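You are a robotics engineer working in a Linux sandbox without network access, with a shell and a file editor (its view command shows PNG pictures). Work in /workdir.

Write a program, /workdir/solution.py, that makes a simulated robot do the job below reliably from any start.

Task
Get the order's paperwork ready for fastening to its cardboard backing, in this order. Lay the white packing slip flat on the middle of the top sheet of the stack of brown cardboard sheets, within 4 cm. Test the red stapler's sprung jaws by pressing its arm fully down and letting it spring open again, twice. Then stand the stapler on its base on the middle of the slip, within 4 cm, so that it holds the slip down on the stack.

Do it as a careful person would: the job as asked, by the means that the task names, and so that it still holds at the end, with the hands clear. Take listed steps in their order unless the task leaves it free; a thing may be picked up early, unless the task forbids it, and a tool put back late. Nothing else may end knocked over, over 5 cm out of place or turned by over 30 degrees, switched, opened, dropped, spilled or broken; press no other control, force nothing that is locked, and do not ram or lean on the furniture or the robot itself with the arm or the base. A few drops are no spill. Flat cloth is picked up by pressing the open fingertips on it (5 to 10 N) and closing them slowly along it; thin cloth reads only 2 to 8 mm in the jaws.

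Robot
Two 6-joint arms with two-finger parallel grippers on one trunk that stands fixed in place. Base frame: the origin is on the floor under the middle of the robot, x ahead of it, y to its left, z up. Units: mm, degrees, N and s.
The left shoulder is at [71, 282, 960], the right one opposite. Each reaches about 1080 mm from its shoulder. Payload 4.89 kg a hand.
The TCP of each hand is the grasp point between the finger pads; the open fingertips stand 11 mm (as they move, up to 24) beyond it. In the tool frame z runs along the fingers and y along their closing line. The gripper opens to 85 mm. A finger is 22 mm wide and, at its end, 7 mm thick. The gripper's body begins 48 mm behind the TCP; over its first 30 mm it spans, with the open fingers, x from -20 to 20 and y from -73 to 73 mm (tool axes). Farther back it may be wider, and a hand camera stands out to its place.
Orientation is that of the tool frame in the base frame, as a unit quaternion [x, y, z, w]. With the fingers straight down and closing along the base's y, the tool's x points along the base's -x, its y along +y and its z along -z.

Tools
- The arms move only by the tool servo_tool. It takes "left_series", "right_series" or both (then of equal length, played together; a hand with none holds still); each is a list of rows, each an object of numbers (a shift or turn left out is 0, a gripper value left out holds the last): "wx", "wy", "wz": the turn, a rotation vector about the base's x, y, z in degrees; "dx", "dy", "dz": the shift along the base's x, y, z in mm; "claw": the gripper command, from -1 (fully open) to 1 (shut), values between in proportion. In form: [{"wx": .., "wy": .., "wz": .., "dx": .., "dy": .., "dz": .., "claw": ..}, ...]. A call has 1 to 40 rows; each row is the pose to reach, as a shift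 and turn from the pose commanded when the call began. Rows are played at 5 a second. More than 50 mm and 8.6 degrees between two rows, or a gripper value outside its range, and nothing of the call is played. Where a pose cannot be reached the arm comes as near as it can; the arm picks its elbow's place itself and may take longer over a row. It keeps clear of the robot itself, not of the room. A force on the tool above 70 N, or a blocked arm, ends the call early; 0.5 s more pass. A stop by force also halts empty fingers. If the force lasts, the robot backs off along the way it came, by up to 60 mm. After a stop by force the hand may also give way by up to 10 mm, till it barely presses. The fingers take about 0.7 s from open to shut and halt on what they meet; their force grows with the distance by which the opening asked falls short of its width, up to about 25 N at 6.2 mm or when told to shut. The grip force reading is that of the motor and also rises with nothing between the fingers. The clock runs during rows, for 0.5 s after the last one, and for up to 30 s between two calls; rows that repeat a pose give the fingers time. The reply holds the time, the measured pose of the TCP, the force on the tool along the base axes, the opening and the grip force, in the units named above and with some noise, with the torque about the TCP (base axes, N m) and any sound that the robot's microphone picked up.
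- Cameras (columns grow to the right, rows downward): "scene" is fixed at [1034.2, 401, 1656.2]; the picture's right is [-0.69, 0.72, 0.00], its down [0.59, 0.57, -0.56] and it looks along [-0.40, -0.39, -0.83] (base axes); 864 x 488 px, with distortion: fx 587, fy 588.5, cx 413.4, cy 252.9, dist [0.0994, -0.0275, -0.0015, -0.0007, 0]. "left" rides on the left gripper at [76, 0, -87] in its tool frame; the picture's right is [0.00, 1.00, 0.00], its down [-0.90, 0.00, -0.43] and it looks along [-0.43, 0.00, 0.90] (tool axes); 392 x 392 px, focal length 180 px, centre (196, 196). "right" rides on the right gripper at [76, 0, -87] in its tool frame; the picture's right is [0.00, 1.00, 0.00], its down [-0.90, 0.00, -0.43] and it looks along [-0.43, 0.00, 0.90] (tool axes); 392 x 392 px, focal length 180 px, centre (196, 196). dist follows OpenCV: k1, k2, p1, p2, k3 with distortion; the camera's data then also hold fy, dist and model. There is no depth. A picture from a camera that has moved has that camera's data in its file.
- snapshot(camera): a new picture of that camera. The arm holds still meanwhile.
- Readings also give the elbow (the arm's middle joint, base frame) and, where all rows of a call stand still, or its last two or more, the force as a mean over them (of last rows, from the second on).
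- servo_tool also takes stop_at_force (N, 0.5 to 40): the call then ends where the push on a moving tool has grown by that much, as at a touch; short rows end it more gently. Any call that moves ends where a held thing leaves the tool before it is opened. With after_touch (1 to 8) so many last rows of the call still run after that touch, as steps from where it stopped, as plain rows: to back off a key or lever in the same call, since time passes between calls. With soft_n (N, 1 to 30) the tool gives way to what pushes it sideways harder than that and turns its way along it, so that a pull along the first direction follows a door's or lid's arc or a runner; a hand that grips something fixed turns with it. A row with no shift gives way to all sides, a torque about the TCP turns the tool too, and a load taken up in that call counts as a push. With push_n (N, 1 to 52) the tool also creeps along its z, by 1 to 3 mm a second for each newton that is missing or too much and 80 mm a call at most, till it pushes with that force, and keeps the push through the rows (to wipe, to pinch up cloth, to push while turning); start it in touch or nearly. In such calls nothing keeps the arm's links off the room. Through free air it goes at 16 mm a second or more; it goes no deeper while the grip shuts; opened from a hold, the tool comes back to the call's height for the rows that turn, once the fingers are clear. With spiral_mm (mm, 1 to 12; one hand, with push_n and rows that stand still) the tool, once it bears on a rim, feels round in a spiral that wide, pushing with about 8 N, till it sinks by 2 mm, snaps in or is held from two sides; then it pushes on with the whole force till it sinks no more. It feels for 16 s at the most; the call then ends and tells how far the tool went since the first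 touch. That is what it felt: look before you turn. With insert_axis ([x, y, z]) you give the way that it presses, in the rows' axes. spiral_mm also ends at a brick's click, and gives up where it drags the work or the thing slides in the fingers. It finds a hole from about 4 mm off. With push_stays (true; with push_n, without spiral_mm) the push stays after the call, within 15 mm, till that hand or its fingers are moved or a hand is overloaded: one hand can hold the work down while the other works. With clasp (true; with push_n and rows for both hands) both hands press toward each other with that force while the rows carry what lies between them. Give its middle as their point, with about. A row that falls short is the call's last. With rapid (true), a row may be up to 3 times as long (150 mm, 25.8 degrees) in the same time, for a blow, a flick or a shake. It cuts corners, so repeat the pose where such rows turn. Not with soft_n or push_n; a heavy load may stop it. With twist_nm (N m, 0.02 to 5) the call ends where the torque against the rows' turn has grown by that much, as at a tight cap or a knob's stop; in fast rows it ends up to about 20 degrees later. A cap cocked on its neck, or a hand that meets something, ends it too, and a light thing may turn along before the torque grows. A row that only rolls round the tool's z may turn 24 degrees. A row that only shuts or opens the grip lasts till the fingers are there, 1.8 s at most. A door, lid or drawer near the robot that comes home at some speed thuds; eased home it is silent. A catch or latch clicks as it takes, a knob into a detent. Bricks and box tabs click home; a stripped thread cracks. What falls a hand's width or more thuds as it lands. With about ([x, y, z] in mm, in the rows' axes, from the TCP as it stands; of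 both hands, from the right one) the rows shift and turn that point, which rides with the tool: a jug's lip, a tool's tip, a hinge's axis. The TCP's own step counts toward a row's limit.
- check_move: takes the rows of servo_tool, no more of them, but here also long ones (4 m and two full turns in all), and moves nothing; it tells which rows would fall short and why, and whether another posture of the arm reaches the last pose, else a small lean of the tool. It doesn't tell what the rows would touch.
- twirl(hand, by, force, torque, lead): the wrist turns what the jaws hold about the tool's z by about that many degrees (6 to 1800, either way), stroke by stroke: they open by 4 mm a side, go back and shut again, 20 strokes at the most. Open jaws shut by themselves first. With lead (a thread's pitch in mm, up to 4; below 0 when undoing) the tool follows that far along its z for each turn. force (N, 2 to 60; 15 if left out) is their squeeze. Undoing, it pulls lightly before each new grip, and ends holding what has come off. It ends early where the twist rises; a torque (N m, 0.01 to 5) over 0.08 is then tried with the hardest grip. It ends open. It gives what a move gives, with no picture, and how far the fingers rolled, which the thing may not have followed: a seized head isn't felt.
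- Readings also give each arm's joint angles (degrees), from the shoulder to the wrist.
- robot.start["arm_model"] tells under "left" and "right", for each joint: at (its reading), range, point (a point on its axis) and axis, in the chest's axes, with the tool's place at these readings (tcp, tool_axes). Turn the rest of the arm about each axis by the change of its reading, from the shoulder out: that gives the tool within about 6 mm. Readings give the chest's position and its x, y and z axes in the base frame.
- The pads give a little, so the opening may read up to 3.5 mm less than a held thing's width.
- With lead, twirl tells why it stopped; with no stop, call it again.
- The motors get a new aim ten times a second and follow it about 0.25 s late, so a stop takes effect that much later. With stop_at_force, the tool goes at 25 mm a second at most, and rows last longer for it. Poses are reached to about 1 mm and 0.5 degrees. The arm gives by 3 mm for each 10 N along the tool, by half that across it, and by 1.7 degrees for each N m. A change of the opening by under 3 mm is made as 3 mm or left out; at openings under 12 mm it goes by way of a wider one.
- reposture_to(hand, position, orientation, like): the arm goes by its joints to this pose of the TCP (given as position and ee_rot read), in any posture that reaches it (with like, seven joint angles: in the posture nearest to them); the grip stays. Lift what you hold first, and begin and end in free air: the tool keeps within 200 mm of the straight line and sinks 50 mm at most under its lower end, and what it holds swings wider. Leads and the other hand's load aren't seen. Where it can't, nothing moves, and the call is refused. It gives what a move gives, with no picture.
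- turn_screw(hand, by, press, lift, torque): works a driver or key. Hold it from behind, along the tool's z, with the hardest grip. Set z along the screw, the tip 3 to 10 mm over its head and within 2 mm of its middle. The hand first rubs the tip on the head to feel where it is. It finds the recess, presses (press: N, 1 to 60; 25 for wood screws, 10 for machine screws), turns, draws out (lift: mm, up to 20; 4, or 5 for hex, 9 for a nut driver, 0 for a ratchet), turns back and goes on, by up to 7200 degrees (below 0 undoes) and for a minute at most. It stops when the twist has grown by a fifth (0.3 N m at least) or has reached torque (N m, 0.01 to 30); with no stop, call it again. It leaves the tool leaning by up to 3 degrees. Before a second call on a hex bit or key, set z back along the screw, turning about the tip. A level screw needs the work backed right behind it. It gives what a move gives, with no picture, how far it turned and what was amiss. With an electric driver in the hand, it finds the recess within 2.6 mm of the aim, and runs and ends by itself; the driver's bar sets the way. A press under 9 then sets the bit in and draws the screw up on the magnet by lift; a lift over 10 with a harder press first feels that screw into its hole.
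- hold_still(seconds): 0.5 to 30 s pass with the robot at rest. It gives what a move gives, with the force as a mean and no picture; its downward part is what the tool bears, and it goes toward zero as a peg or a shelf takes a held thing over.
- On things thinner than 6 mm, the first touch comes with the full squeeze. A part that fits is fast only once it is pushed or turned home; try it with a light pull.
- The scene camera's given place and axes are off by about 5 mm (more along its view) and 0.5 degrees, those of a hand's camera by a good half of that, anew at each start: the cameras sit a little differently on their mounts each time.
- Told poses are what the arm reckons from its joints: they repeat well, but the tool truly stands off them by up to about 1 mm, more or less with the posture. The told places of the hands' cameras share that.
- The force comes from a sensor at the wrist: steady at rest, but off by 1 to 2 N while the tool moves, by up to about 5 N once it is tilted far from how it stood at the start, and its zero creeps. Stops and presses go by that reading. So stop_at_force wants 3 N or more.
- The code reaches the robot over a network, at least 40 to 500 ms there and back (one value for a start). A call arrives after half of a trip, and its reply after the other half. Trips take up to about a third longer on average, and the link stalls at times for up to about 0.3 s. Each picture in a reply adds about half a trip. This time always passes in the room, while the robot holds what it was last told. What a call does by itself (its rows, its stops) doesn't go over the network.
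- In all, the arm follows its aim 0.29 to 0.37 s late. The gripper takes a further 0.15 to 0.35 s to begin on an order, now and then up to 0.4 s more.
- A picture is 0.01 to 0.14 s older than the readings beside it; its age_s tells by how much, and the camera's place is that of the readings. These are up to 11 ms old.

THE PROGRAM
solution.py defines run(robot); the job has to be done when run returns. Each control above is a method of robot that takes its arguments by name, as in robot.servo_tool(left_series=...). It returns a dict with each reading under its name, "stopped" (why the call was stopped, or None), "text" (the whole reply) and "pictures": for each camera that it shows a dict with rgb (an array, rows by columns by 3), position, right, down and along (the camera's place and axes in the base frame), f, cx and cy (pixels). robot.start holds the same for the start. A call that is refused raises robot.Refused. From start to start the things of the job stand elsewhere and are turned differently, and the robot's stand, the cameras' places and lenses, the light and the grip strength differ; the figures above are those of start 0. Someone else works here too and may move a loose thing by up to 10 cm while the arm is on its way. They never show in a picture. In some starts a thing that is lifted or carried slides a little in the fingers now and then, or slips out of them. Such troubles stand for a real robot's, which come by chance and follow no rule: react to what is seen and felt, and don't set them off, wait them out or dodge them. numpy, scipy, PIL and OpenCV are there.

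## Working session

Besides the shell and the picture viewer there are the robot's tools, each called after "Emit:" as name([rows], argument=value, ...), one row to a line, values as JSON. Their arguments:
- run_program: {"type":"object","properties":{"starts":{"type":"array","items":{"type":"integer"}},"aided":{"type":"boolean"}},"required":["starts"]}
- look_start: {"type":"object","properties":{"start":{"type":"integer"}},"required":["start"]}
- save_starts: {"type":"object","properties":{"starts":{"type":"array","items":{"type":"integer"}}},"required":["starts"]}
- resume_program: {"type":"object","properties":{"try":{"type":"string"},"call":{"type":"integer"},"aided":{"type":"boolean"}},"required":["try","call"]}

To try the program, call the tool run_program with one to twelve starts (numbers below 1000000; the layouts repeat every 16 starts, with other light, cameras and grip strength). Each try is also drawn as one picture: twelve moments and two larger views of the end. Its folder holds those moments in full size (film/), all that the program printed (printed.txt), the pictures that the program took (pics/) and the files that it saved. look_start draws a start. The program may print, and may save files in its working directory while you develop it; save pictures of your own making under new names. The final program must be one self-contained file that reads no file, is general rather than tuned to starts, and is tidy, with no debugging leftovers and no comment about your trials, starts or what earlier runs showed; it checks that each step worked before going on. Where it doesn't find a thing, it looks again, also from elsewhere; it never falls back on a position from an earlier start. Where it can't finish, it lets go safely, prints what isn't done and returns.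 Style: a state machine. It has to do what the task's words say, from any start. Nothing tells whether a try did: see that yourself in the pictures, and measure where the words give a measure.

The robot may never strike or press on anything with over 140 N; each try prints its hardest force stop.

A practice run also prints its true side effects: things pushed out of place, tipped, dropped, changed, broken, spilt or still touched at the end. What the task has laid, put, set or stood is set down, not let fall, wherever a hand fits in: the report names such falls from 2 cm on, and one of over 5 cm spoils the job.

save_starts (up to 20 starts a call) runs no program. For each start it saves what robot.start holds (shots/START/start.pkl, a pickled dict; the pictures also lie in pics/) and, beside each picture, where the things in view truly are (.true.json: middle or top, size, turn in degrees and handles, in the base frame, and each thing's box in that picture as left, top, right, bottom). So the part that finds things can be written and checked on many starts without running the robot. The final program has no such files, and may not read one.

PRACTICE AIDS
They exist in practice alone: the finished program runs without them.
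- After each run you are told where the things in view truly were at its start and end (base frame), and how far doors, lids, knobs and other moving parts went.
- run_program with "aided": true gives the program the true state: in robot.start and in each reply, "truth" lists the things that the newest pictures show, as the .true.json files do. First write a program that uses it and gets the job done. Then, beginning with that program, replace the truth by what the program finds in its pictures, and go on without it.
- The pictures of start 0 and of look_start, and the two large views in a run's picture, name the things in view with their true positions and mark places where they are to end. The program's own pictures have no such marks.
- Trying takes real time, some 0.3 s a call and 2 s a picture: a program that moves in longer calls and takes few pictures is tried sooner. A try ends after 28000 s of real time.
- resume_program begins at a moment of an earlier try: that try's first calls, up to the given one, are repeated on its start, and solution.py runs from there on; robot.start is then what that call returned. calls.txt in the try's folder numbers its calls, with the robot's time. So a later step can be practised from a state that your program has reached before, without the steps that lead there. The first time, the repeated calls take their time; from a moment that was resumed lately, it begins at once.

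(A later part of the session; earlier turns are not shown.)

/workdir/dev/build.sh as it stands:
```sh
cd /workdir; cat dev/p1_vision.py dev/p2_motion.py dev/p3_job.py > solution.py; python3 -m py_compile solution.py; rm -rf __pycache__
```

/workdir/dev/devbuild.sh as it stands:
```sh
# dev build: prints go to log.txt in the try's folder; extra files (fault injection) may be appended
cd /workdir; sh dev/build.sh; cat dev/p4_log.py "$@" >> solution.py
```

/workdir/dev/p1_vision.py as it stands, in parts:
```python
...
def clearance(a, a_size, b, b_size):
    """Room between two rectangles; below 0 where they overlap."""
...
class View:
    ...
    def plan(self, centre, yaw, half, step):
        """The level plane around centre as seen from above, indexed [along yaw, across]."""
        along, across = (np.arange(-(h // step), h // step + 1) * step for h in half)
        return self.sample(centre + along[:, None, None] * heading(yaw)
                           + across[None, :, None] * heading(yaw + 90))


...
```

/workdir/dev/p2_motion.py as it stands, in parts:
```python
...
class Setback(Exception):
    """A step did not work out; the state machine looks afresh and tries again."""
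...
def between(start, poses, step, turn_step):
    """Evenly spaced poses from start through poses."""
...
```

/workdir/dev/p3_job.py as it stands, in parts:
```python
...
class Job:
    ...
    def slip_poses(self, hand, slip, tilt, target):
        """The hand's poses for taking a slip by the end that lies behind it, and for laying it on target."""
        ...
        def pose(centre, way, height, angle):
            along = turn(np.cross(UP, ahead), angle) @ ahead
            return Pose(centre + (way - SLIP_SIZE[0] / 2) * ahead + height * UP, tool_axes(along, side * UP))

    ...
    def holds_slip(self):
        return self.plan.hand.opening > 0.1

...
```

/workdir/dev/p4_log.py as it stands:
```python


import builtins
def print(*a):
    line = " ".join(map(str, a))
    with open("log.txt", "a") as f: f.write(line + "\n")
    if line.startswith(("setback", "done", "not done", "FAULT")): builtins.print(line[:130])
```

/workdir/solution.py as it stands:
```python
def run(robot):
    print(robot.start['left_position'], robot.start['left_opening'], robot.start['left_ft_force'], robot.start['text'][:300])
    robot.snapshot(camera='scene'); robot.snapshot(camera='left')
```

```bash
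cd /workdir; cat dev/p1_vision.py
```

```text
"""Lay the packing slip on the cardboard stack, test the stapler twice, stand it on the slip.

Units are mm, degrees, N and s; all places are in the robot's base frame.
"""
import copy
import itertools
from collections import namedtuple

import cv2
import numpy as np
from scipy.optimize import least_squares
from scipy.spatial.transform import Rotation

UP = np.array([0.0, 0.0, 1.0])

# The things of the job.
SLIP_SIZE = np.array([148.0, 105.0])
STACK_SIZE = np.array([280.0, 200.0])
STACK_HEIGHT = 10.0
STAPLER_SIZE = np.array([150.0, 38.0])
ARM_HEIGHT = 47.0       # of the middle of the stapler's arm
# Sections of the stapler's open red arm: way ahead of the middle, half width, bottom, top.
ARM_SECTIONS = np.array([[-73.5, 10.2, 30.9, 44.2], [-69.3, 15.8, 30.4, 45.8],
                         [-35.4, 17.2, 33.8, 53.2], [0.0, 17.0, 37.2, 59.0],
                         [35.6, 17.2, 44.0, 59.9], [60.8, 15.2, 49.0, 58.1],
                         [66.1, 6.7, 47.2, 54.2]])

Thing = namedtuple("Thing", "centre yaw")     # centre of a sheet's face or the stapler's sole
Edge = namedtuple("Edge", "point inward")     # the table's edge


# ---------------------------------------------------------------- geometry

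def heading(yaw):
    return np.array([np.cos(np.radians(yaw)), np.sin(np.radians(yaw)), 0.0])


def yaw_of(vector):
    return float(np.degrees(np.arctan2(vector[1], vector[0])))


def wrap(angle, period=360.0):
    return (angle + period / 2) % period - period / 2


def turn(axis, angle):
    return Rotation.from_rotvec(np.asarray(axis) * np.radians(angle)).as_matrix()


def gap(a, b):
    """Level distance of two places."""
    return float(np.hypot(a[0] - b[0], a[1] - b[1]))


def at_height(point, z):
    return np.array([point[0], point[1], z], float)


def corners(thing, size):
    signs = np.array([[1, 1, 0], [1, -1, 0], [-1, -1, 0], [-1, 1, 0]])
    return thing.centre + (signs * np.append(size, 0) / 2) @ turn(UP, thing.yaw).T


def outside(thing, size, points):
    """How far points lie outside a rectangle; below 0 inside."""
    local = (np.asarray(points) - thing.centre) @ turn(UP, thing.yaw)
    return (np.abs(local[..., :2]) - size / 2).max(-1)


def clearance(a, a_size, b, b_size):
    """Room between two rectangles; below 0 where they overlap."""
    room = []
    for one, size, other in ((a, a_size, corners(b, b_size)), (b, b_size, corners(a, a_size))):
        local = ((other - one.centre) @ turn(UP, one.yaw))[:, :2]
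        room += [*(local.min(0) - size / 2), *(-local.max(0) - size / 2)]
    return max(room)


def fingertip(opening):
    """How far the fingertips stand beyond the TCP; they swing on 57 mm links."""
    return np.sqrt(57.2 ** 2 - (opening / 2 - 5.0) ** 2) - 32.8


# ---------------------------------------------------------------- seeing

class View:
    """A picture with its camera. Pixels that show the camera's own hand are not used."""

    def __init__(self, reply, camera):
        picture = reply["pictures"][camera]
        self.camera = camera
        self.rgb = np.asarray(picture["rgb"], np.float32)
        self.position = np.asarray(picture["position"], float)
        self.axes = np.array([picture["right"], picture["down"], picture["along"]], float)
        self.focal = np.array([picture["f"], picture.get("fy", picture["f"])])
        self.middle = np.array([picture["cx"], picture["cy"]]) - 0.5
        self.dist = picture.get("dist")
        self.free = np.ones(self.rgb.shape[:2], np.uint8)
        if camera != "scene":
            self.hide_hand(reply)

    def hide_hand(self, reply):
        place = np.asarray(reply[self.camera + "_position"], float)
        axes = Rotation.from_quat(reply[self.camera + "_ee_rot"]).as_matrix()
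        opening = float(np.clip(reply[self.camera + "_opening"], 0, 85))
        half, tip = opening / 2, fingertip(opening)
        finger = [(13, half - 2, tip + 2), (13, half + 10, tip + 2), (14, half - 2, tip - 55),
                  (15, half + 18, tip - 40)]
        links = [(17, half + 28, tip - 44), (21, half, tip - 48), (21, 78, -55), (21, 10, -85),
                 (21, 78, -85)]
        parts = [[(sx * x, side * y, z) for x, y, z in part for sx in (1, -1)]
                 for part in (finger, links) for side in (1, -1)]
        parts.append([(x, y, z) for x in (-30, 30) for y in (-40, 40) for z in (-58, -85)])
        for part in parts:
            self.free[self.silhouette(place + np.array(part) @ axes.T)] = 0

    def without(self, points):
        """This picture without the pixels that a body around points covers."""
        view = copy.copy(self)
        view.free = self.free * ~self.silhouette(points)
        return view

    def silhouette(self, points):
        pixels = np.clip(self.project(points)[0], -9999, 9999).round().astype(np.int32)
        return cv2.fillConvexPoly(np.zeros_like(self.free), cv2.convexHull(pixels), 1) > 0

    def project(self, points):
        local = (points - self.position) @ self.axes.T
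        depth = np.maximum(local[..., 2], 1.0)
        x, y = local[..., 0] / depth, local[..., 1] / depth
        valid = local[..., 2] > 1.0
        if self.dist is not None:
            k1, k2, p1, p2, k3 = self.dist
            r2 = np.minimum(x * x + y * y, 1.5)
            valid &= r2 < 1.5
            gain = 1 + r2 * (k1 + r2 * (k2 + r2 * k3))
            x, y = (x * gain + 2 * p1 * x * y + p2 * (r2 + 2 * x * x),
                    y * gain + p1 * (r2 + 2 * y * y) + 2 * p2 * x * y)
        return np.stack([x, y], -1) * self.focal + self.middle, valid

    def on_plane(self, pixels, z):
        """Where the rays through pixels meet the level plane at z."""
        flat = ((np.asarray(pixels, float) - self.middle) / self.focal).reshape(-1, 1, 2)
        if self.dist is not None:
            flat = cv2.undistortPoints(flat, np.eye(3), np.asarray(self.dist, float))
        rays = np.insert(flat[:, 0], 2, 1.0, axis=1) @ self.axes
        return self.position + rays * ((z - self.position[2]) / np.minimum(rays[:, 2:], -1e-3))

    def levelled(self, point, z):
        """The place at height z that this camera sees in line with point."""
        return self.position + (point - self.position) * (z - self.position[2]) / (point[2] - self.position[2])

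    def sample(self, points):
        """Colours at a grid of places, and which of them this picture shows."""
        pixels, valid = self.project(points)
        pixels = np.where(valid[..., None], np.clip(pixels, -9, 9999), -9).astype(np.float32)
        rgb = cv2.remap(self.rgb, pixels, None, cv2.INTER_LINEAR, borderMode=cv2.BORDER_REPLICATE)
        return rgb, cv2.remap(self.free, pixels, None, cv2.INTER_NEAREST) > 0

    def plan(self, centre, yaw, half, step):
        """The level plane around centre as seen from above, indexed [along yaw, across]."""
        along, across = (np.arange(-(h // step), h // step + 1) * step for h in half)
        return self.sample(centre + along[:, None, None] * heading(yaw)
                           + across[None, :, None] * heading(yaw + 90))


def whiteness(rgb):
    return np.log(rgb.min(-1) + 15)


def warmth(rgb):
    return np.log((rgb[..., 0] + 15) / (rgb[..., 2] + 15))


def redness(rgb):
    red, green, blue = np.moveaxis(rgb, -1, 0)
    return red - np.maximum(green, blue) - 2 * np.abs(green - blue)


class SheetFinder:
    """Finds a level rectangle of known size that stands out in one colour channel."""

    CONTRAST = 0.2

    def __init__(self, size, thickness, channel, has_colour):
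        self.size, self.thickness = size, thickness
        self.channel, self.has_colour = channel, has_colour

    def without_print(self, rgb, step):
        width = int(7 / step) // 2 * 2 + 1
        return cv2.morphologyEx(self.channel(rgb), cv2.MORPH_CLOSE, np.ones((width, width)))

    def guesses(self, view, near, radius, step=3.0):
        """The few poses around near whose four sides have the most contrast."""
        half = radius + self.size.max() * 0.7
        rgb, seen = view.plan(near, 0, (half, half), step)
        image, middle = self.without_print(rgb, step), len(rgb) // 2
        long, short = (int(round(s / 2 / step)) for s in self.size)
        found = []
        for yaw in np.arange(0, 180, 4.0):
            warp = cv2.getRotationMatrix2D((middle, middle), -yaw, 1)
            turned = cv2.warpAffine(image, warp, image.shape)
            shown = cv2.warpAffine(seen.astype(np.float32), warp, image.shape) > 0.99
            score = 0
            for axis, way, span in ((0, long, (2 * short, 1)), (1, short, (1, 2 * long))):
                rise = (np.roll(turned, -2, axis) - np.roll(turned, 2, axis)) / self.CONTRAST
                rise = np.clip(rise, -1, 1) * (np.roll(shown, -2, axis) & np.roll(shown, 2, axis))
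                rise = cv2.blur(rise, span)
                score = score + np.roll(rise, way, axis) - np.roll(rise, -way, axis)
            cell = np.unravel_index(score.argmax(), score.shape)
            centre = near + turn(UP, yaw) @ np.append(np.array(cell) - middle, 0) * step
            found.append((score.max() / 4, Thing(centre, yaw)))
        found.sort(key=lambda item: -item[0])
        return [thing for score, thing in found[:5] if score > 0.4]

    def rim_points(self, view, guess, reach):
        """Rows of (side's axis, side's sign, way along the side, offset of the rim, contrast)."""
        rgb, seen = view.plan(guess.centre, guess.yaw, self.size / 2 + reach + 6, 1.0)
        image, coloured = self.without_print(rgb, 1.0), self.has_colour(rgb)
        eye = (view.position - guess.centre) @ turn(UP, guess.yaw)
        rows = []
        for axis, sign in itertools.product((0, 1), (1, -1)):
            flank = max(sign * eye[axis] - self.size[axis] / 2, 0) * self.thickness / (eye[2] + self.thickness)
            side, shown, inner = (np.moveaxis(a, axis, 0)[::sign] for a in (image, seen, coloured))
            first = len(side) // 2 + int(self.size[axis] / 2) - reach - 3
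            length = self.size[1 - axis]
            for way in np.arange(-length / 2 + 8, length / 2 - 7, 6.0):
                column = side.shape[1] // 2 + int(round(way))
                window = np.s_[first:first + 2 * reach + 7, column - 3:column + 4]
                if shown[window].all():
                    profile = np.exp(side[window].mean(1))
                    fall = profile[:-4] - profile[4:]
                    i = 1 + int(fall[1:-1].argmax())
                    bend = min(fall[i - 1] - 2 * fall[i] + fall[i + 1], -1e-6)
                    peak = i + np.clip((fall[i - 1] - fall[i + 1]) / (2 * bend), -0.5, 0.5)
                    offset = first + 2 + peak - len(side) // 2 - self.size[axis] / 2 - flank
                    contrast = np.log(profile[max(i - 1, 0)] / profile[min(i + 5, len(profile) - 1)])
                    own = inner[first + i - 8:first + i + 1, column - 3:column + 4].mean() > 0.25
                    rows.append((axis, sign, way, offset, contrast * own))
        return np.array(rows).reshape(-1, 5)

    def fit(self, view, guess, free_height=False):
        """The pose near guess that fits the rim, with the share of the rim that bears it out."""
        for reach in (14, 7, 5):
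            axis, sign, way, offset, contrast = self.rim_points(view, guess, reach).T
            sharp = contrast > 0.4 * self.CONTRAST
            if min((sharp & (axis == 0)).sum(), (sharp & (axis == 1)).sum()) < 5:
                return None, 0.0
            half = np.where(axis == 0, *self.size) / 2
            terms = np.stack([sign * (axis == 0), sign * (axis == 1),
                              sign * way * (2 * axis - 1) / 50, half / 50 * free_height], 1)
            weight = sharp * 1.0
            for scale in (8, 6, 4, 3, 2, 1.5, 1.5):
                shift = np.linalg.solve((terms.T * weight) @ terms + 0.01 * np.eye(4),
                                        (terms.T * weight) @ offset)
                miss = offset - terms @ shift
                weight = sharp / (1 + (miss / scale) ** 2) ** 2
            centre = guess.centre + turn(UP, guess.yaw) @ np.append(shift[:2], 0)
            centre = view.position + (centre - view.position) / (1 + shift[3] / 50)
            guess = Thing(centre, guess.yaw + np.degrees(shift[2] / 50))
        agree = sharp & (np.abs(miss) < 2 + 0.01 * self.size[0])
        rgb, seen = view.plan(guess.centre, guess.yaw, self.size / 2 - 5, 3.0)
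        if (agree.mean() < 0.55 or min(agree[axis == 0].sum(), agree[axis == 1].sum()) < 5
                or not seen.any() or self.has_colour(rgb[seen]).mean() < 0.4):
            return None, 0.0
        return guess, agree.sum() * 6.0 / (2 * self.size.sum() - 48)

    def find(self, view, near, radius, free_height=False):
        fits = [self.fit(view, guess, free_height) for guess in self.guesses(view, near, radius)]
        thing, share = max(fits, key=lambda item: item[1], default=(None, 0.0))
        return (thing, share) if share > 0.5 else (None, 0.0)

    def follow(self, view, last):
        """The sheet where it was last seen, or else near there."""
        thing, share = self.fit(view, last)
        if share < 0.6:
            found, found_share = self.find(view, last.centre, 150)
            thing = found if found_share > share else thing if share > 0.3 else None
        return thing


SLIP = SheetFinder(SLIP_SIZE, 0.0, whiteness, lambda rgb: (rgb.min(-1) > 65) & (np.abs(warmth(rgb)) < 0.27))
STACK = SheetFinder(STACK_SIZE, STACK_HEIGHT, warmth, lambda rgb: warmth(rgb) > 0.25)


def find_edge(view, slip, stack, known=None):
    """The table's edge between the slip and the robot: a long straight step near the slip."""
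    step = 2.0
    rgb, seen = view.plan(slip.centre, 0, (480, 480), step)
    cells = np.moveaxis(np.indices(seen.shape) - len(seen) // 2, 0, -1)
    points = slip.centre + np.insert(cells * step, 2, 0, axis=-1)
    seen &= (outside(slip, SLIP_SIZE, points) > 4) & (outside(stack, STACK_SIZE, points) > 15)
    image = cv2.GaussianBlur(np.dstack([np.log(rgb[..., 0] + 15), 2.5 * warmth(rgb)]), (0, 0), 1.2)
    slopes = np.stack(np.gradient(image, axis=(0, 1)), -1)
    stronger = np.linalg.norm(slopes, axis=-1).argmax(-1)
    slope = np.where(stronger[..., None] == 0, slopes[:, :, 0], slopes[:, :, 1])
    fixed = (slope * 1000).astype(np.int16)
    rim = cv2.Canny(fixed[..., 1].copy(), fixed[..., 0].copy(), 35, 60, L2gradient=True) > 0
    rim &= cv2.erode(seen.astype(np.uint8), np.ones((7, 7))) > 0
    points, facing = points[rim], np.degrees(np.arctan2(slope[rim][:, 1], slope[rim][:, 0]))

    best, merit = None, -np.inf
    middle, spread = (yaw_of(slip.centre), 75) if known is None else (yaw_of(known.inward), 4)
    for yaw in middle + np.arange(-spread, spread, 0.5):
        inward = heading(yaw)
        along = points[np.abs(wrap(facing - yaw, 180)) < 12]
        inside = (slip.centre - along) @ inward
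        levels = np.arange(2.0, slip.centre @ inward - 175, step)
        if known is not None:
            levels = levels[np.abs(levels - (slip.centre - known.point) @ known.inward) < 25]
        members = np.abs(inside - levels[:, None]) < 2.5
        length = members.sum(1) * step
        score = np.where(length > 130, length - 1.5 * levels, -np.inf)
        if len(score) and score.max() > merit:
            best, merit = along[members[score.argmax()]], score.max()
    if best is None:
        return None
    point = best.mean(0)
    normal = np.cross(UP, np.linalg.svd(best - point, full_matrices=False)[2][0])
    return Edge(point, normal * np.sign(normal @ point))


ARM_POINTS = np.array([(x, side * share * half, z) for x, half, bottom, top in ARM_SECTIONS
                       for share, z in ((1, bottom), (1, top - 7), (0.8, top - 2.5), (0.4, top))
                       for side in (1, -1)])
COMPASS = np.array([heading(yaw)[:2] for yaw in np.arange(0, 360, 7.5)])
Blob = namedtuple("Blob", "view extent whole guess")


def red_parts(view):
    smooth = cv2.GaussianBlur(view.rgb, (0, 0), 0.6)
    red = redness(smooth)
    return smooth, red, (red > 12) & (red > 0.22 * smooth[..., 0])


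def red_blobs(view, z):
    """Red patches of about the size of the stapler's arm, with their extent in each direction."""
    smooth, red, mask = red_parts(view)
    count, labels = cv2.connectedComponents(mask.astype(np.uint8))
    inner = cv2.erode(view.free, np.ones((5, 5)), borderValue=0)
    blobs = []
    for label in 1 + np.flatnonzero(np.bincount(labels.ravel(), minlength=count)[1:] > 60):
        patch = labels == label
        around = cv2.dilate(patch.astype(np.uint8), np.ones((5, 5)))
        r, g, b = smooth[around > 0].T
        if np.mean((r > 1.7 * g) & (g - b > 0.24 * (r - b))) > 0.15:      # orange
            continue
        fine = cv2.resize(red * around, None, fx=3, fy=3) > 0.42 * np.median(red[patch])
        outlines = cv2.findContours(fine.astype(np.uint8), cv2.RETR_EXTERNAL, cv2.CHAIN_APPROX_NONE)[0]
        outline = (max(outlines, key=len)[:, 0] - 1) / 3
        places = view.on_plane(outline, z + ARM_HEIGHT)[:, :2].astype(np.float32)
        centre, size, angle = cv2.minAreaRect(places)
        if 70 < max(size) < 230 and 18 < min(size) < 90:
            reach = outline @ COMPASS.T
            columns, rows = np.maximum(outline[reach.argmax(0)].round().astype(int), 0).T
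            guess = Thing(at_height(centre, z), angle + 90 * (size[1] > size[0]))
            whole = inner[rows, columns] > 0
            if whole.mean() > 0.5:
                blobs.append(Blob(view, reach.max(0), whole, guess))
    return blobs


def fit_stapler(blobs):
    """The upright stapler that explains blobs of several views, and its misfit in pixels.

    The last blob gives the place; the others help to tell one end from the other.
    """
    guess = blobs[-1].guess

    def misses(values):
        points = guess.centre + values[:3] + ARM_POINTS @ turn(UP, values[3]).T
        result = [values[2:3] * 0.7]
        for blob in blobs:
            miss = (blob.view.project(points)[0] @ COMPASS.T).max(0) - blob.extent
            miss = np.where(blob.whole, miss, np.minimum(miss, 0))
            if blob is not blobs[-1]:
                miss -= COMPASS @ np.clip(miss @ COMPASS * 2 / len(COMPASS), -12, 12)
            result.append(miss)
        return np.concatenate(result)

    best = min((least_squares(misses, [0, 0, 0, guess.yaw + flip], loss="soft_l1", max_nfev=40)
                for flip in (0, 180)), key=lambda result: result.cost)
    return Thing(guess.centre + best.x[:3], wrap(best.x[3])), float(np.sqrt(np.mean(best.fun ** 2)))


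def stapler_points(stapler, points=ARM_POINTS):
    return stapler.centre + points @ turn(UP, stapler.yaw).T


def stapler_outline(stapler):
    """Points that enclose the whole stapler with a margin."""
    base = np.array([(x, y, z) for x in (-80, 80) for y in (-23, 23) for z in (0, 10)])
    return stapler_points(stapler, np.vstack([base, ARM_POINTS * [1.1, 1.3, 1.05]]))


def red_shift(view, points, least_overlap):
    """The least shift that lays a body around points on the red in a close picture; None if none does."""
    free = view.free > 0
    around = cv2.dilate(view.silhouette(points).astype(np.uint8), np.ones((101, 101))) > 0
    red = red_parts(view)[2] & around & free

    def overlap(shift):
        expected = view.silhouette(points + shift) & free
        return np.count_nonzero(red & expected) / max(np.count_nonzero(red | expected), 1)

    best = np.zeros(3)
    ways = [np.array(way) @ view.axes for way in itertools.product((0, 1, -1), repeat=3)]
    for step in (12, 12, 12, 6, 6, 3, 3, 1.5):
        best = max((best + step * way for way in ways), key=lambda s: overlap(s) - 0.003 * np.linalg.norm(s))
    return best if overlap(best) > least_overlap else None
```

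```bash
cd /workdir; cat dev/f0.py dev/f1.py
```

```text
import pickle
def which(robot):
    for s in range(16):
        d=pickle.load(open(f'/workdir/shots/{s}/start.pkl','rb'))
        if np.allclose(d['left_position'],robot.start['left_position'],atol=0.5): return s
_run=run
def run(robot):
    s=which(robot); faults=list(FAULTS.get(s,[]))
    print("FAULT plan",s,faults)
    def take(kind):
        if faults and faults[0][0]==kind: return faults.pop(0)
    lay=Job.lay_slip
    def lay_slip(self):
        f=take("slipdrop")
        if f:
            hand,_,tilt=self.plan
            h=self.slip_poses(hand,self.slip,tilt,self.stack.centre)["hover"]; p=hand.pose
            hand.go(Pose(p.position+(h.position-p.position)*f[1],p.axes),step=25)
            hand.grip(60); hand.play([shifted(hand.pose,-50*heading(self.slip.yaw))],step=50); hand.grip(0)
            print("FAULT slip dropped",hand.opening)
        return lay(self)
    Job.lay_slip=lay_slip
    down=Job.let_slip_down
    def let_slip_down(self,target):
        f=take("slipoff")
        if f:
            target=target+turn(UP,yaw_of(self.edge.inward))@np.array([f[1],f[2],0.]); print("FAULT slip laid off",f)
            hand,_,tilt=self.plan
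            hand.go(self.slip_poses(hand,self.slip,tilt,target)["hover"],step=25)
        down(self,target)
        if f and len(f)>3:
            self.slip=Thing(target,self.slip.yaw); self.fake=True
    Job.let_slip_down=let_slip_down
    off=Job.offsets
    def offsets(self):
        a,b=off(self)
        if getattr(self,'fake',False):
            if self.stood: self.fake=False
            else: a=0
        return a,b
    Job.offsets=offsets
    carry=Job.carry_stapler
    def carry_stapler(self):
        f=take("stapoff")
        if f:
            g=self.plan.goal; self.plan=self.plan._replace(goal=Thing(g.centre+[f[1],f[2],0],g.yaw)); print("FAULT stapler off",f)
        f=take("stapdrop")
        if f:
            hand=self.plan.hand
            ps=self.carry_poses(self.plan)[:-1]
            k=int(f[1]); 
            for p in ps[:k+1]: hand.go(p,step=15,turn_step=5)
            if f[1]>k:
                a,b=ps[k],ps[k+1]; t=f[1]-k
                hand.go(Pose(a.position+(b.position-a.position)*t,turn(turn_between(a.axes,b.axes),t)@a.axes),step=15,turn_step=5)
            if len(f)>2:
                p=hand.pose; hand.go(Pose(p.position+f[2]*UP,turn(p.axes[:,0],f[3])@p.axes),step=15,turn_step=5)
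            hand.grip(60); hand.go(shifted(hand.pose,15*UP)); hand.grip(0)
            print("FAULT stapler dropped",hand.opening)
            raise Setback("the stapler has slid out of the fingers")
        return carry(self)
    Job.carry_stapler=carry_stapler
    _run(robot)
FAULTS={}
```

```bash
cd /workdir; python3 - <<'E'
p='dev/p3_job.py'; s=open(p).read()
old='''    def lay_slip(self):
        hand, _, tilt = self.plan
        for _ in range(3):
            aim = self.stack
            if self.holds_slip():
                hand.go(self.slip_poses(hand, self.slip, tilt, aim.centre)["hover"], step=25)
            if not self.holds_slip():
                raise Setback("the slip has slid out of the fingers")
'''
new='''    def carry_slip(self, goal):
        """Halts at the stack's rim: a slip that has slid out and leans on the fingers would shove the stack."""
        hand = self.plan.hand

        def at_rim(pose):
            below = Thing(pose.position + SLIP_SIZE[0] / 2 * pose.axes[:, 2], self.slip.yaw)
            return -55 < clearance(below, SLIP_SIZE, self.stack, STACK_SIZE) < 25

        halts = [*filter(at_rim, between(hand.pose, [goal], 30, 7)[:-1]), goal]
        while halts and self.holds_slip():
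            hand.go(halts.pop(0), step=25)
        if not self.holds_slip():
            raise Setback("the slip has slid out of the fingers")

    def lay_slip(self):
        hand, _, tilt = self.plan
        for _ in range(3):
            aim = self.stack
            self.carry_slip(self.slip_poses(hand, self.slip, tilt, aim.centre)["hover"])
'''
assert old in s
open(p,'w').write(s.replace(old,new))
E
sh dev/devbuild.sh
```

```text
(no output)
```

Emit:
run_program(starts=[30,32,34,35,36,38,39,40,41,42,43,44])

```text
start 30: the program ran to its end; ended at 260 s after 197 calls; force stops 0; side effects: none; picture: runs/026_start30/film.png
truly, at the start (base frame, mm): packing slip middle [368.0, 127.0, 750.0], turned 45.0 degrees; cardboard sheet middle [679.0, 99.0, 757.0], turned -45.0 degrees; stapler arm middle [931.0, -156.0, 791.0], turned to -0.0 degrees (shut 0.0, open 9.0); stapler middle [932.0, -156.0, 766.0], turned -147.0 degrees; cardboard sheet middle [679.0, 99.0, 752.0], turned -45.0 degrees; order carton back flap middle [1104.0, -248.0, 892.0], turned to 104.0 degrees (shut 0.0, open 125.0); sponge middle [1029.0, -194.0, 766.0]; spent tape roll middle [780.0, 425.0, 769.0], turned 22.0 degrees
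truly, at the end (base frame, mm): packing slip middle [681.0, 103.0, 760.0], turned 45.0 degrees; cardboard sheet middle [679.0, 99.0, 757.0], turned -45.0 degrees; stapler arm middle [680.0, 102.0, 801.0], turned to -0.0 degrees (shut 0.0, open 9.0); stapler middle [681.0, 103.0, 776.0], turned -135.0 degrees
truly, parts that move: stapler arm turns from 0 (shut) to 9 (open) degrees: -0 at the start, -0 to 9 on the way, -0 at the end; order carton back flap turns from 0 (shut) to 125 (open) degrees: 104 at the start, 104 to 104 on the way, 104 at the end; tape dispenser guard turns from 10 (shut) to 80 (open) degrees: 0 at the start, 0 to 0 on the way, 0 at the end; order carton left flap turns from 0 (shut) to 125 (open) degrees: 97 at the start, 97 to 97 on the way, 97 at the end; order carton right flap turns from 0 (shut) to 125 (open) degrees: 110 at the start, 110 to 110 on the way, 110 at the end; tape dispenser roller turns from 0 (shut) to 360 (open) degrees: -0 at the start, -0 to -0 on the way, -0 at the end
setback: the right hand did not get where it should: stopped in row 7 (right hand): the held thing left the tool; the commanded po
done: the slip lies on the stack, and the tested stapler stands on it

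start 32: the program ran to its end; ended at 185 s after 129 calls; force stops 0; side effects: none; picture: runs/026_start32/film.png
truly, at the start (base frame, mm): packing slip middle [438.0, 198.0, 750.0], turned 45.0 degrees; cardboard sheet middle [750.0, 170.0, 757.0], turned -45.0 degrees; stapler arm middle [924.0, -60.0, 791.0], turned to -0.0 degrees (shut 0.0, open 9.0); stapler middle [925.0, -61.0, 766.0], turned 116.0 degrees; cardboard sheet middle [750.0, 170.0, 752.0], turned -45.0 degrees; spent tape roll middle [851.0, 496.0, 769.0], turned 22.0 degrees; tape dispenser guard middle [845.0, 552.0, 776.0], turned to 0.0 degrees (shut 10.0, open 80.0); tape dispenser middle [882.0, 528.0, 775.0], turned -45.0 degrees; tape dispenser roller middle [916.0, 554.0, 775.0], turned to -0.0 degrees (shut 0.0, open 360.0); new tape roll middle [989.0, 373.0, 767.0], turned -37.0 degrees
truly, at the end (base frame, mm): packing slip middle [746.0, 177.0, 760.0], turned 44.0 degrees; cardboard sheet middle [750.0, 170.0, 757.0], turned -45.0 degrees; stapler arm middle [753.0, 180.0, 801.0], turned to -0.0 degrees (shut 0.0, open 9.0); stapler middle [752.0, 179.0, 776.0], turned 43.0 degrees
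truly, parts that move: stapler arm turns from 0 (shut) to 9 (open) degrees: -0 at the start, -0 to 9 on the way, -0 at the end; tape dispenser guard turns from 10 (shut) to 80 (open) degrees: 0 at the start, 0 to 0 on the way, 0 at the end; tape dispenser roller turns from 0 (shut) to 360 (open) degrees: -0 at the start, -0 to -0 on the way, -0 at the end; order carton back flap turns from 0 (shut) to 125 (open) degrees: 104 at the start, 104 to 104 on the way, 104 at the end; order carton front flap turns from 0 (shut) to 125 (open) degrees: 100 at the start, 100 to 100 on the way, 100 at the end; order carton left flap turns from 0 (shut) to 125 (open) degrees: 97 at the start, 97 to 97 on the way, 97 at the end
done: the slip lies on the stack, and the tested stapler stands on it

start 34: the program ran to its end; ended at 181 s after 135 calls; force stops 0; side effects: none; picture: runs/026_start34/film.png
truly, at the start (base frame, mm): packing slip middle [474.0, 92.0, 750.0], turned 45.0 degrees; cardboard sheet middle [785.0, 64.0, 757.0], turned -45.0 degrees; stapler arm middle [953.0, -123.0, 791.0], turned to -0.0 degrees (shut 0.0, open 9.0); stapler middle [954.0, -124.0, 766.0], turned 145.0 degrees; cardboard sheet middle [785.0, 64.0, 752.0], turned -45.0 degrees
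truly, at the end (base frame, mm): packing slip middle [788.0, 72.0, 760.0], turned 44.0 degrees; cardboard sheet middle [785.0, 64.0, 757.0], turned -45.0 degrees; stapler arm middle [782.0, 74.0, 801.0], turned to -0.0 degrees (shut 0.0, open 9.0); stapler middle [783.0, 75.0, 776.0], turned -135.0 degrees
truly, parts that move: stapler arm turns from 0 (shut) to 9 (open) degrees: -0 at the start, -0 to 9 on the way, -0 at the end; tape dispenser guard turns from 10 (shut) to 80 (open) degrees: 0 at the start, 0 to 0 on the way, 0 at the end; order carton back flap turns from 0 (shut) to 125 (open) degrees: 104 at the start, 104 to 104 on the way, 104 at the end; order carton left flap turns from 0 (shut) to 125 (open) degrees: 97 at the start, 97 to 97 on the way, 97 at the end; order carton right flap turns from 0 (shut) to 125 (open) degrees: 110 at the start, 110 to 110 on the way, 110 at the end; order carton front flap turns from 0 (shut) to 125 (open) degrees: 100 at the start, 100 to 100 on the way, 100 at the end
done: the slip lies on the stack, and the tested stapler stands on it

start 35: the program ran to its end; ended at 217 s after 159 calls; force stops 0; side effects: none; picture: runs/026_start35/film.png
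truly, at the start (base frame, mm): packing slip middle [438.0, 57.0, 750.0], turned 45.0 degrees; cardboard sheet middle [750.0, 28.0, 757.0], turned -45.0 degrees; stapler arm middle [942.0, -188.0, 791.0], turned to -0.0 degrees (shut 0.0, open 9.0); stapler middle [942.0, -187.0, 766.0], turned -83.0 degrees; cardboard sheet middle [750.0, 28.0, 752.0], turned -45.0 degrees
truly, at the end (base frame, mm): packing slip middle [752.0, 32.0, 760.0], turned 44.0 degrees; cardboard sheet middle [750.0, 28.0, 757.0], turned -45.0 degrees; stapler arm middle [748.0, 29.0, 801.0], turned to -0.0 degrees (shut 0.0, open 9.0); stapler middle [749.0, 30.0, 776.0], turned -136.0 degrees
truly, parts that move: stapler arm turns from 0 (shut) to 9 (open) degrees: -0 at the start, -0 to 9 on the way, -0 at the end; tape dispenser guard turns from 10 (shut) to 80 (open) degrees: 0 at the start, 0 to 0 on the way, 0 at the end
done: the slip lies on the stack, and the tested stapler stands on it

start 36: the program ran to its end; ended at 155 s after 131 calls; force stops 0; side effects: none; picture: runs/026_start36/film.png
truly, at the start (base frame, mm): packing slip middle [438.0, 127.0, 750.0], turned 45.0 degrees; cardboard sheet middle [750.0, 99.0, 757.0], turned -45.0 degrees; stapler arm middle [932.0, -118.0, 791.0], turned to -0.0 degrees (shut 0.0, open 9.0); stapler middle [933.0, -117.0, 766.0], turned -100.0 degrees; spent tape roll middle [851.0, 425.0, 769.0], turned 22.0 degrees; tape dispenser guard middle [845.0, 481.0, 776.0], turned to 0.0 degrees (shut 10.0, open 80.0); cardboard sheet middle [750.0, 99.0, 752.0], turned -45.0 degrees; tape dispenser middle [882.0, 458.0, 775.0], turned -45.0 degrees
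truly, at the end (base frame, mm): packing slip middle [750.0, 106.0, 760.0], turned 45.0 degrees; cardboard sheet middle [750.0, 99.0, 757.0], turned -45.0 degrees; stapler arm middle [747.0, 102.0, 801.0], turned to -0.0 degrees (shut 0.0, open 9.0); stapler middle [748.0, 103.0, 776.0], turned -135.0 degrees
truly, parts that move: stapler arm turns from 0 (shut) to 9 (open) degrees: -0 at the start, -0 to 9 on the way, -0 at the end; tape dispenser guard turns from 10 (shut) to 80 (open) degrees: 0 at the start, 0 to 0 on the way, 0 at the end; tape dispenser roller turns from 0 (shut) to 360 (open) degrees: -0 at the start, -0 to -0 on the way, -0 at the end
done: the slip lies on the stack, and the tested stapler stands on it

start 38: the program ran to its end; ended at 203 s after 156 calls; force stops 0; side effects: none; picture: runs/026_start38/film.png
truly, at the start (base frame, mm): packing slip middle [438.0, 57.0, 750.0], turned 45.0 degrees; cardboard sheet middle [750.0, 29.0, 757.0], turned -45.0 degrees; stapler arm middle [935.0, -159.0, 791.0], turned to -0.0 degrees (shut 0.0, open 9.0); stapler middle [936.0, -160.0, 766.0], turned 100.0 degrees; spent tape roll middle [851.0, 354.0, 769.0], turned 23.0 degrees; tape dispenser guard middle [845.0, 411.0, 776.0], turned to 0.0 degrees (shut 10.0, open 80.0); tape dispenser middle [882.0, 387.0, 775.0], turned -45.0 degrees; cardboard sheet middle [750.0, 29.0, 752.0], turned -45.0 degrees; tape dispenser roller middle [916.0, 413.0, 775.0], turned to -0.0 degrees (shut 0.0, open 360.0)
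truly, at the end (base frame, mm): packing slip middle [759.0, 37.0, 760.0], turned 45.0 degrees; cardboard sheet middle [750.0, 29.0, 757.0], turned -45.0 degrees; stapler arm middle [768.0, 43.0, 801.0], turned to -0.0 degrees (shut 0.0, open 9.0); stapler middle [767.0, 42.0, 776.0], turned 45.0 degrees
truly, parts that move: stapler arm turns from 0 (shut) to 9 (open) degrees: -0 at the start, -0 to 9 on the way, -0 at the end; tape dispenser guard turns from 10 (shut) to 80 (open) degrees: 0 at the start, 0 to 0 on the way, 0 at the end; tape dispenser roller turns from 0 (shut) to 360 (open) degrees: -0 at the start, -0 to -0 on the way, -0 at the end
done: the slip lies on the stack, and the tested stapler stands on it

start 39: the program ran to its end; ended at 221 s after 159 calls; force stops 0; side effects: none; picture: runs/026_start39/film.png
truly, at the start (base frame, mm): packing slip middle [474.0, 163.0, 750.0], turned 45.0 degrees; cardboard sheet middle [785.0, 134.0, 757.0], turned -45.0 degrees; stapler arm middle [953.0, -68.0, 791.0], turned to -0.0 degrees (shut 0.0, open 9.0); stapler middle [952.0, -67.0, 766.0], turned -47.0 degrees; spent tape roll middle [886.0, 460.0, 769.0], turned 22.0 degrees; tape dispenser guard middle [880.0, 516.0, 776.0], turned to 0.0 degrees (shut 10.0, open 80.0); tape dispenser middle [917.0, 493.0, 775.0], turned -45.0 degrees; cardboard sheet middle [785.0, 134.0, 752.0], turned -45.0 degrees
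truly, at the end (base frame, mm): packing slip middle [801.0, 151.0, 760.0], turned 43.0 degrees; cardboard sheet middle [785.0, 134.0, 757.0], turned -45.0 degrees; stapler arm middle [799.0, 149.0, 801.0], turned to -0.0 degrees (shut 0.0, open 9.0); stapler middle [800.0, 150.0, 776.0], turned -136.0 degrees
truly, parts that move: stapler arm turns from 0 (shut) to 9 (open) degrees: -0 at the start, -0 to 9 on the way, -0 at the end; tape dispenser guard turns from 10 (shut) to 80 (open) degrees: 0 at the start, 0 to 0 on the way, 0 at the end; order carton back flap turns from 0 (shut) to 125 (open) degrees: 104 at the start, 104 to 104 on the way, 104 at the end; order carton left flap turns from 0 (shut) to 125 (open) degrees: 97 at the start, 97 to 97 on the way, 97 at the end; order carton right flap turns from 0 (shut) to 125 (open) degrees: 110 at the start, 110 to 110 on the way, 110 at the end
done: the slip lies on the stack, and the tested stapler stands on it

start 40: the program ran to its end; ended at 166 s after 126 calls; force stops 0; side effects: none; picture: runs/026_start40/film.png
truly, at the start (base frame, mm): packing slip middle [474.0, 163.0, 750.0], turned 45.0 degrees; cardboard sheet middle [785.0, 134.0, 757.0], turned -45.0 degrees; stapler arm middle [943.0, -93.0, 791.0], turned to -0.0 degrees (shut 0.0, open 9.0); stapler middle [942.0, -93.0, 766.0], turned 7.0 degrees; cardboard sheet middle [785.0, 134.0, 752.0], turned -45.0 degrees; spent tape roll middle [886.0, 460.0, 769.0], turned 22.0 degrees; tape dispenser guard middle [880.0, 516.0, 776.0], turned to 0.0 degrees (shut 10.0, open 80.0); tape dispenser middle [917.0, 493.0, 775.0], turned -45.0 degrees
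truly, at the end (base frame, mm): packing slip middle [787.0, 141.0, 760.0], turned 45.0 degrees; cardboard sheet middle [785.0, 134.0, 757.0], turned -45.0 degrees; stapler arm middle [792.0, 144.0, 801.0], turned to -0.0 degrees (shut 0.0, open 9.0); stapler middle [791.0, 143.0, 776.0], turned 44.0 degrees
truly, parts that move: stapler arm turns from 0 (shut) to 9 (open) degrees: -0 at the start, -0 to 9 on the way, -0 at the end; tape dispenser guard turns from 10 (shut) to 80 (open) degrees: 0 at the start, 0 to 0 on the way, 0 at the end; order carton back flap turns from 0 (shut) to 125 (open) degrees: 104 at the start, 104 to 104 on the way, 104 at the end; order carton right flap turns from 0 (shut) to 125 (open) degrees: 110 at the start, 110 to 110 on the way, 110 at the end; order carton left flap turns from 0 (shut) to 125 (open) degrees: 97 at the start, 97 to 97 on the way, 97 at the end; tape dispenser roller turns from 0 (shut) to 360 (open) degrees: -0 at the start, -0 to -0 on the way, -0 at the end
setback: the stapler is not between the fingers
done: the slip lies on the stack, and the tested stapler stands on it

start 41: the program ran to its end; ended at 215 s after 163 calls; force stops 0; side effects: none; picture: runs/026_start41/film.png
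truly, at the start (base frame, mm): packing slip middle [403.0, 92.0, 750.0], turned 45.0 degrees; cardboard sheet middle [714.0, 64.0, 757.0], turned -45.0 degrees; stapler arm middle [886.0, -142.0, 791.0], turned to -0.0 degrees (shut 0.0, open 9.0); stapler middle [887.0, -142.0, 766.0], turned -170.0 degrees; cardboard sheet middle [714.0, 64.0, 752.0], turned -45.0 degrees; spent tape roll middle [815.0, 389.0, 769.0], turned 22.0 degrees; tape dispenser guard middle [810.0, 446.0, 776.0], turned to 0.0 degrees (shut 10.0, open 80.0); tape dispenser middle [846.0, 422.0, 775.0], turned -45.0 degrees; new tape roll middle [954.0, 267.0, 767.0], turned -37.0 degrees; tape dispenser roller middle [880.0, 448.0, 775.0], turned to -0.0 degrees (shut 0.0, open 360.0)
truly, at the end (base frame, mm): packing slip middle [717.0, 64.0, 760.0], turned 44.0 degrees; cardboard sheet middle [714.0, 64.0, 757.0], turned -45.0 degrees; stapler arm middle [714.0, 63.0, 801.0], turned to -0.0 degrees (shut 0.0, open 9.0); stapler middle [715.0, 64.0, 776.0], turned -135.0 degrees
truly, parts that move: stapler arm turns from 0 (shut) to 9 (open) degrees: -0 at the start, -0 to 9 on the way, -0 at the end; tape dispenser guard turns from 10 (shut) to 80 (open) degrees: 0 at the start, 0 to 0 on the way, 0 at the end; tape dispenser roller turns from 0 (shut) to 360 (open) degrees: -0 at the start, -0 to -0 on the way, -0 at the end; order carton back flap turns from 0 (shut) to 125 (open) degrees: 104 at the start, 104 to 104 on the way, 104 at the end; order carton right flap turns from 0 (shut) to 125 (open) degrees: 110 at the start, 110 to 110 on the way, 110 at the end
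done: the slip lies on the stack, and the tested stapler stands on it

start 42: the program ran to its end; ended at 192 s after 150 calls; force stops 0; side effects: none; picture: runs/026_start42/film.png
truly, at the start (base frame, mm): packing slip middle [403.0, 163.0, 750.0], turned 45.0 degrees; cardboard sheet middle [714.0, 134.0, 757.0], turned -45.0 degrees; stapler arm middle [853.0, -6.0, 791.0], turned to -0.0 degrees (shut 0.0, open 9.0); stapler middle [854.0, -6.0, 766.0], turned -149.0 degrees; spent tape roll middle [815.0, 460.0, 769.0], turned 22.0 degrees; tape dispenser guard middle [810.0, 516.0, 776.0], turned to 0.0 degrees (shut 10.0, open 80.0); tape dispenser middle [846.0, 493.0, 775.0], turned -45.0 degrees; cardboard sheet middle [714.0, 134.0, 752.0], turned -45.0 degrees; tape dispenser roller middle [880.0, 518.0, 775.0], turned to -0.0 degrees (shut 0.0, open 360.0); new tape roll middle [954.0, 338.0, 767.0], turned -37.0 degrees
truly, at the end (base frame, mm): packing slip middle [719.0, 135.0, 760.0], turned 44.0 degrees; cardboard sheet middle [714.0, 134.0, 757.0], turned -45.0 degrees; stapler arm middle [716.0, 134.0, 801.0], turned to -0.0 degrees (shut 0.0, open 9.0); stapler middle [717.0, 135.0, 776.0], turned -136.0 degrees
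truly, parts that move: stapler arm turns from 0 (shut) to 9 (open) degrees: -0 at the start, -0 to 9 on the way, -0 at the end; tape dispenser guard turns from 10 (shut) to 80 (open) degrees: 0 at the start, 0 to 0 on the way, 0 at the end; tape dispenser roller turns from 0 (shut) to 360 (open) degrees: -0 at the start, -0 to -0 on the way, -0 at the end
setback: the stapler is not between the fingers
done: the slip lies on the stack, and the tested stapler stands on it

start 43: the program ran to its end; ended at 172 s after 156 calls; force stops 0; side effects: none; picture: runs/026_start43/film.png
truly, at the start (base frame, mm): packing slip middle [438.0, 57.0, 750.0], turned 45.0 degrees; cardboard sheet middle [750.0, 29.0, 757.0], turned -45.0 degrees; stapler arm middle [917.0, -173.0, 791.0], turned to -0.0 degrees (shut 0.0, open 9.0); stapler middle [917.0, -174.0, 766.0], turned 104.0 degrees; cardboard sheet middle [750.0, 29.0, 752.0], turned -45.0 degrees
truly, at the end (base frame, mm): packing slip middle [750.0, 28.0, 760.0], turned 45.0 degrees; cardboard sheet middle [750.0, 29.0, 757.0], turned -45.0 degrees; stapler arm middle [755.0, 32.0, 801.0], turned to -0.0 degrees (shut 0.0, open 9.0); stapler middle [754.0, 31.0, 776.0], turned 45.0 degrees
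truly, parts that move: stapler arm turns from 0 (shut) to 9 (open) degrees: -0 at the start, -0 to 9 on the way, -0 at the end; tape dispenser guard turns from 10 (shut) to 80 (open) degrees: 0 at the start, 0 to 0 on the way, 0 at the end; order carton left flap turns from 0 (shut) to 125 (open) degrees: 97 at the start, 97 to 97 on the way, 97 at the end; tape dispenser roller turns from 0 (shut) to 360 (open) degrees: -0 at the start, -0 to -0 on the way, -0 at the end
done: the slip lies on the stack, and the tested stapler stands on it

start 44: the program ran to its end; ended at 186 s after 114 calls; force stops 0; side effects: none; picture: runs/026_start44/film.png
truly, at the start (base frame, mm): packing slip middle [438.0, 127.0, 750.0], turned 45.0 degrees; cardboard sheet middle [750.0, 99.0, 757.0], turned -45.0 degrees; stapler arm middle [943.0, -67.0, 791.0], turned to -0.0 degrees (shut 0.0, open 9.0); stapler middle [944.0, -67.0, 766.0], turned 164.0 degrees; cardboard sheet middle [750.0, 99.0, 752.0], turned -45.0 degrees; spent tape roll middle [851.0, 425.0, 769.0], turned 22.0 degrees
truly, at the end (base frame, mm): packing slip middle [755.0, 105.0, 760.0], turned 45.0 degrees; cardboard sheet middle [750.0, 99.0, 757.0], turned -45.0 degrees; stapler arm middle [750.0, 104.0, 801.0], turned to -0.0 degrees (shut 0.0, open 9.0); stapler middle [751.0, 105.0, 776.0], turned -135.0 degrees
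truly, parts that move: stapler arm turns from 0 (shut) to 9 (open) degrees: -0 at the start, -0 to 9 on the way, -0 at the end; tape dispenser guard turns from 10 (shut) to 80 (open) degrees: 0 at the start, 0 to 0 on the way, 0 at the end; order carton back flap turns from 0 (shut) to 125 (open) degrees: 104 at the start, 104 to 104 on the way, 104 at the end; order carton right flap turns from 0 (shut) to 125 (open) degrees: 110 at the start, 110 to 110 on the way, 110 at the end; order carton left flap turns from 0 (shut) to 125 (open) degrees: 97 at the start, 97 to 97 on the way, 97 at the end; tape dispenser roller turns from 0 (shut) to 360 (open) degrees: -0 at the start, -0 to -0 on the way, -0 at the end
done: the slip lies on the stack, and the tested stapler stands on it
```

```bash
cd /workdir; for s in 30 39 40 42; do echo == $s; sed -n '/take_slip/,$p' runs/026_start$s/log.txt | grep -v "# down\|# top\|# stapler" | cut -c1-130 | head -48; done
```

```text
== 30
 104.3 s  take_slip
   # close [0.4 4.8 0. ]
   # wedge 9.4 [2.3, -0.7, 4.0]
   # lifted 0.4 18.7
 119.5 s  lay_slip
   # hover 0.4 [679.8 101.  760.5] [1.2 0.8 0. ]
   # lay touch -1.1
 143.1 s  review
slip 8 mm from the stack's middle, stapler 363 mm from the slip's
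 147.9 s  test_stapler
   # press with right [ 0.23  0.15 -0.96]
   # red shift [ 0.7  0.5 -3.2]
the stapler's arm went down by 14 mm to its stop
   # red shift [-1.  -0.7 -3.1]
the stapler's arm went down by 14 mm to its stop
   # red shift [-0.2 -0.1 -4.2]
 198.2 s  take_stapler
   # grip with right [ 0.12  0.08 -0.99] [ 0.  0. 47.] skew 0
   # red shift [ 0.7  0.5 -1.2]
   # gripped 35.3 [0.9, 0.4, 1.4]
 208.6 s  carry_stapler
   # carry 35.3 [0.3, 0.5, -2.5] -0.0
   # carry 35.3 [0.1, 0.7, -2.7] -0.0
setback: the right hand did not get where it should: stopped in row 7 (right hand): the held thing left the tool; the commanded po
 215.7 s  recover
 218.1 s  review
slip 7 mm from the stack's middle, stapler 219 mm from the slip's
 221.5 s  take_stapler
   # grip with right [ 0.  0. -1.] [ 0.  0. 47.] skew 0
   # red shift [0. 0. 0.]
   # gripped 35.3 [-0.3, -0.3, 0.3]
 233.0 s  carry_stapler
   # carry 35.3 [-0.5, 0.0, -2.7] 0.0
   # carry 35.3 [0.0, -0.1, -2.5] -0.0
   # carry 35.3 [-0.3, 0.2, -2.7] 4.7
   # carry 35.3 [0.2, 0.3, -2.3] 6.1
 252.5 s  review
slip 6 mm from the stack's middle, stapler 2 mm from the slip's
 254.1 s  finish
   # last [5. 2.]
done: the slip lies on the stack, and the tested stapler stands on it
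== 39
  31.0 s  take_slip
   # close [-4.5 -2.7  0. ]
   # wedge 10.8 [3.5, 0.3, 6.4]
   # lifted 0.4 17.8
  45.0 s  lay_slip
   # hover 0.4 [784.3 135.8 760.5] [-0.8 -0.2  0. ]
   # lay touch -1.2
  66.8 s  review
slip 27 mm from the stack's middle, stapler 264 mm from the slip's
  71.3 s  test_stapler
   # press with left [ 0.27 -0.3  -0.91]
   # red shift [-3.4  3.7 -3.6]
the stapler's arm went down by 16 mm to its stop
   # red shift [-1.9  2.  -5.5]
the stapler's arm went down by 16 mm to its stop
   # red shift [-0.8  3.  -5.5]
 115.2 s  take_stapler
   # grip with left [ 0.36 -0.39 -0.85] [ 0.  0. 47.] skew 0
   # red shift [ 1.7 -1.9 -1.6]
   # gripped 35.6 [-0.8, 2.8, 3.3]
 124.8 s  carry_stapler
   # carry 35.6 [-1.5, 2.4, 0.1] 0.8
   # carry 35.6 [-1.7, 2.0, 0.6] 0.8
   # carry 35.6 [-1.5, 1.8, 0.4] 0.0
   # carry 35.2 [-0.9, -0.7, -1.1] 6.6
 144.7 s  review
slip 28 mm from the stack's middle, stapler 7 mm from the slip's
 149.7 s  take_stapler
   # grip with left [ 0.  0. -1.] [ 0.  0. 47.] skew 0
   # red shift [ 0.9  0.9 -2.7]
   # gripped 35.2 [0.7, 0.1, 0.4]
 160.8 s  carry_stapler
   # carry 35.2 [-0.1, 0.5, -2.3] 2.0
   # carry 35.2 [0.5, 0.2, -2.2] -0.0
   # carry 35.2 [0.0, 0.9, -2.6] 0.0
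   # carry 35.2 [0.1, 0.7, -2.5] -0.0
 178.0 s  review
slip 27 mm from the stack's middle, stapler 246 mm from the slip's
 180.3 s  take_stapler
   # grip with right [ 0.1   0.1  -0.99] [ 0.  0. 47.] skew 0
   # red shift [-1.2 -1.1  2.5]
   # gripped 35.2 [-0.2, 0.2, 0.7]
 196.4 s  carry_stapler
   # carry 35.2 [0.6, -0.5, -2.6] -0.0
   # carry 35.2 [0.6, -0.7, -2.1] -0.0
   # carry 35.2 [0.4, -0.5, -2.2] -0.0
   # carry 35.2 [0.5, -0.7, -2.0] 1.3
 213.5 s  review
== 40
  38.8 s  take_slip
   # close [-3.3 -0.5  0. ]
   # wedge 9.6 [-1.1, 3.3, -2.7]
   # lifted 0.3 15.7
  51.9 s  lay_slip
   # hover 0.3 [785.1 140.  760.5] [-1.5  1.1  0. ]
   # lay touch -1.1
  73.8 s  review
slip 10 mm from the stack's middle, stapler 275 mm from the slip's
  78.1 s  test_stapler
   # press with right [ 0.14  0.02 -0.99]
   # red shift [  0.2  -1.4 -10.8]
the stapler's arm went down by 14 mm to its stop
   # red shift [-2.3 -1.8 -1.7]
the stapler's arm went down by 15 mm to its stop
   # red shift [ 0.5 -1.4 -8.7]
 122.5 s  take_stapler
   # grip with right [ 0.14  0.02 -0.99] [ 0.  0. 47.] skew 0
setback: the stapler is not between the fingers
 128.5 s  recover
 130.6 s  review
slip 6 mm from the stack's middle, stapler 266 mm from the slip's
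 133.2 s  take_stapler
   # grip with right [ 0.14  0.01 -0.99] [ 0.  0. 47.] skew 0
   # red shift [ 5.9 -1.  -8.8]
   # gripped 35.2 [1.0, 0.9, 1.0]
 143.0 s  carry_stapler
   # carry 35.2 [0.6, 0.8, -2.4] -0.0
   # carry 35.2 [0.6, 0.1, -2.2] -0.0
   # carry 35.2 [-0.1, 0.5, -2.4] 2.5
   # carry 35.2 [0.5, 0.5, -1.6] 1.2
 159.8 s  review
slip 6 mm from the stack's middle, stapler 1 mm from the slip's
 160.9 s  finish
   # last [6. 2.]
done: the slip lies on the stack, and the tested stapler stands on it
== 42
  60.1 s  take_slip
   # close [ 8.7 -0.1  0. ]
   # wedge 11.2 [-1.7, -1.4, 4.1]
   # lifted 0.3 23.8
  73.8 s  lay_slip
   # hover 0.3 [717.2 139.7 759.9] [-0.6  1.3  0. ]
   # lay touch -0.7
  95.5 s  review
slip 5 mm from the stack's middle, stapler 190 mm from the slip's
 100.0 s  test_stapler
   # press with right [ 0.24  0.14 -0.96]
   # red shift [ 0.9  0.5 -1.1]
the stapler's arm went down by 14 mm to its stop
   # red shift [0. 0. 0.]
the stapler's arm went down by 14 mm to its stop
   # red shift [0. 0. 0.]
 146.6 s  take_stapler
   # grip with right [ 0.  0. -1.] [ 0.  0. 47.] skew 0
setback: the stapler is not between the fingers
 152.5 s  recover
 154.7 s  review
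slip 7 mm from the stack's middle, stapler 240 mm from the slip's
 157.2 s  take_stapler
   # grip with right [ 0.23  0.16 -0.96] [ 0.  0. 47.] skew 0
   # red shift [0. 0. 0.]
   # gripped 35.4 [0.1, -1.3, 1.7]
 167.5 s  carry_stapler
   # carry 35.4 [-0.7, 0.5, -2.5] 0.0
   # carry 35.4 [0.0, -0.1, -1.7] -0.0
   # carry 35.4 [-0.9, 0.2, -1.6] 1.1
   # carry 35.4 [-0.6, 0.2, -1.4] 1.1
 185.0 s  review
slip 7 mm from the stack's middle, stapler 2 mm from the slip's
 186.6 s  finish
   # last [4. 2.]
done: the slip lies on the stack, and the tested stapler stands on it
```

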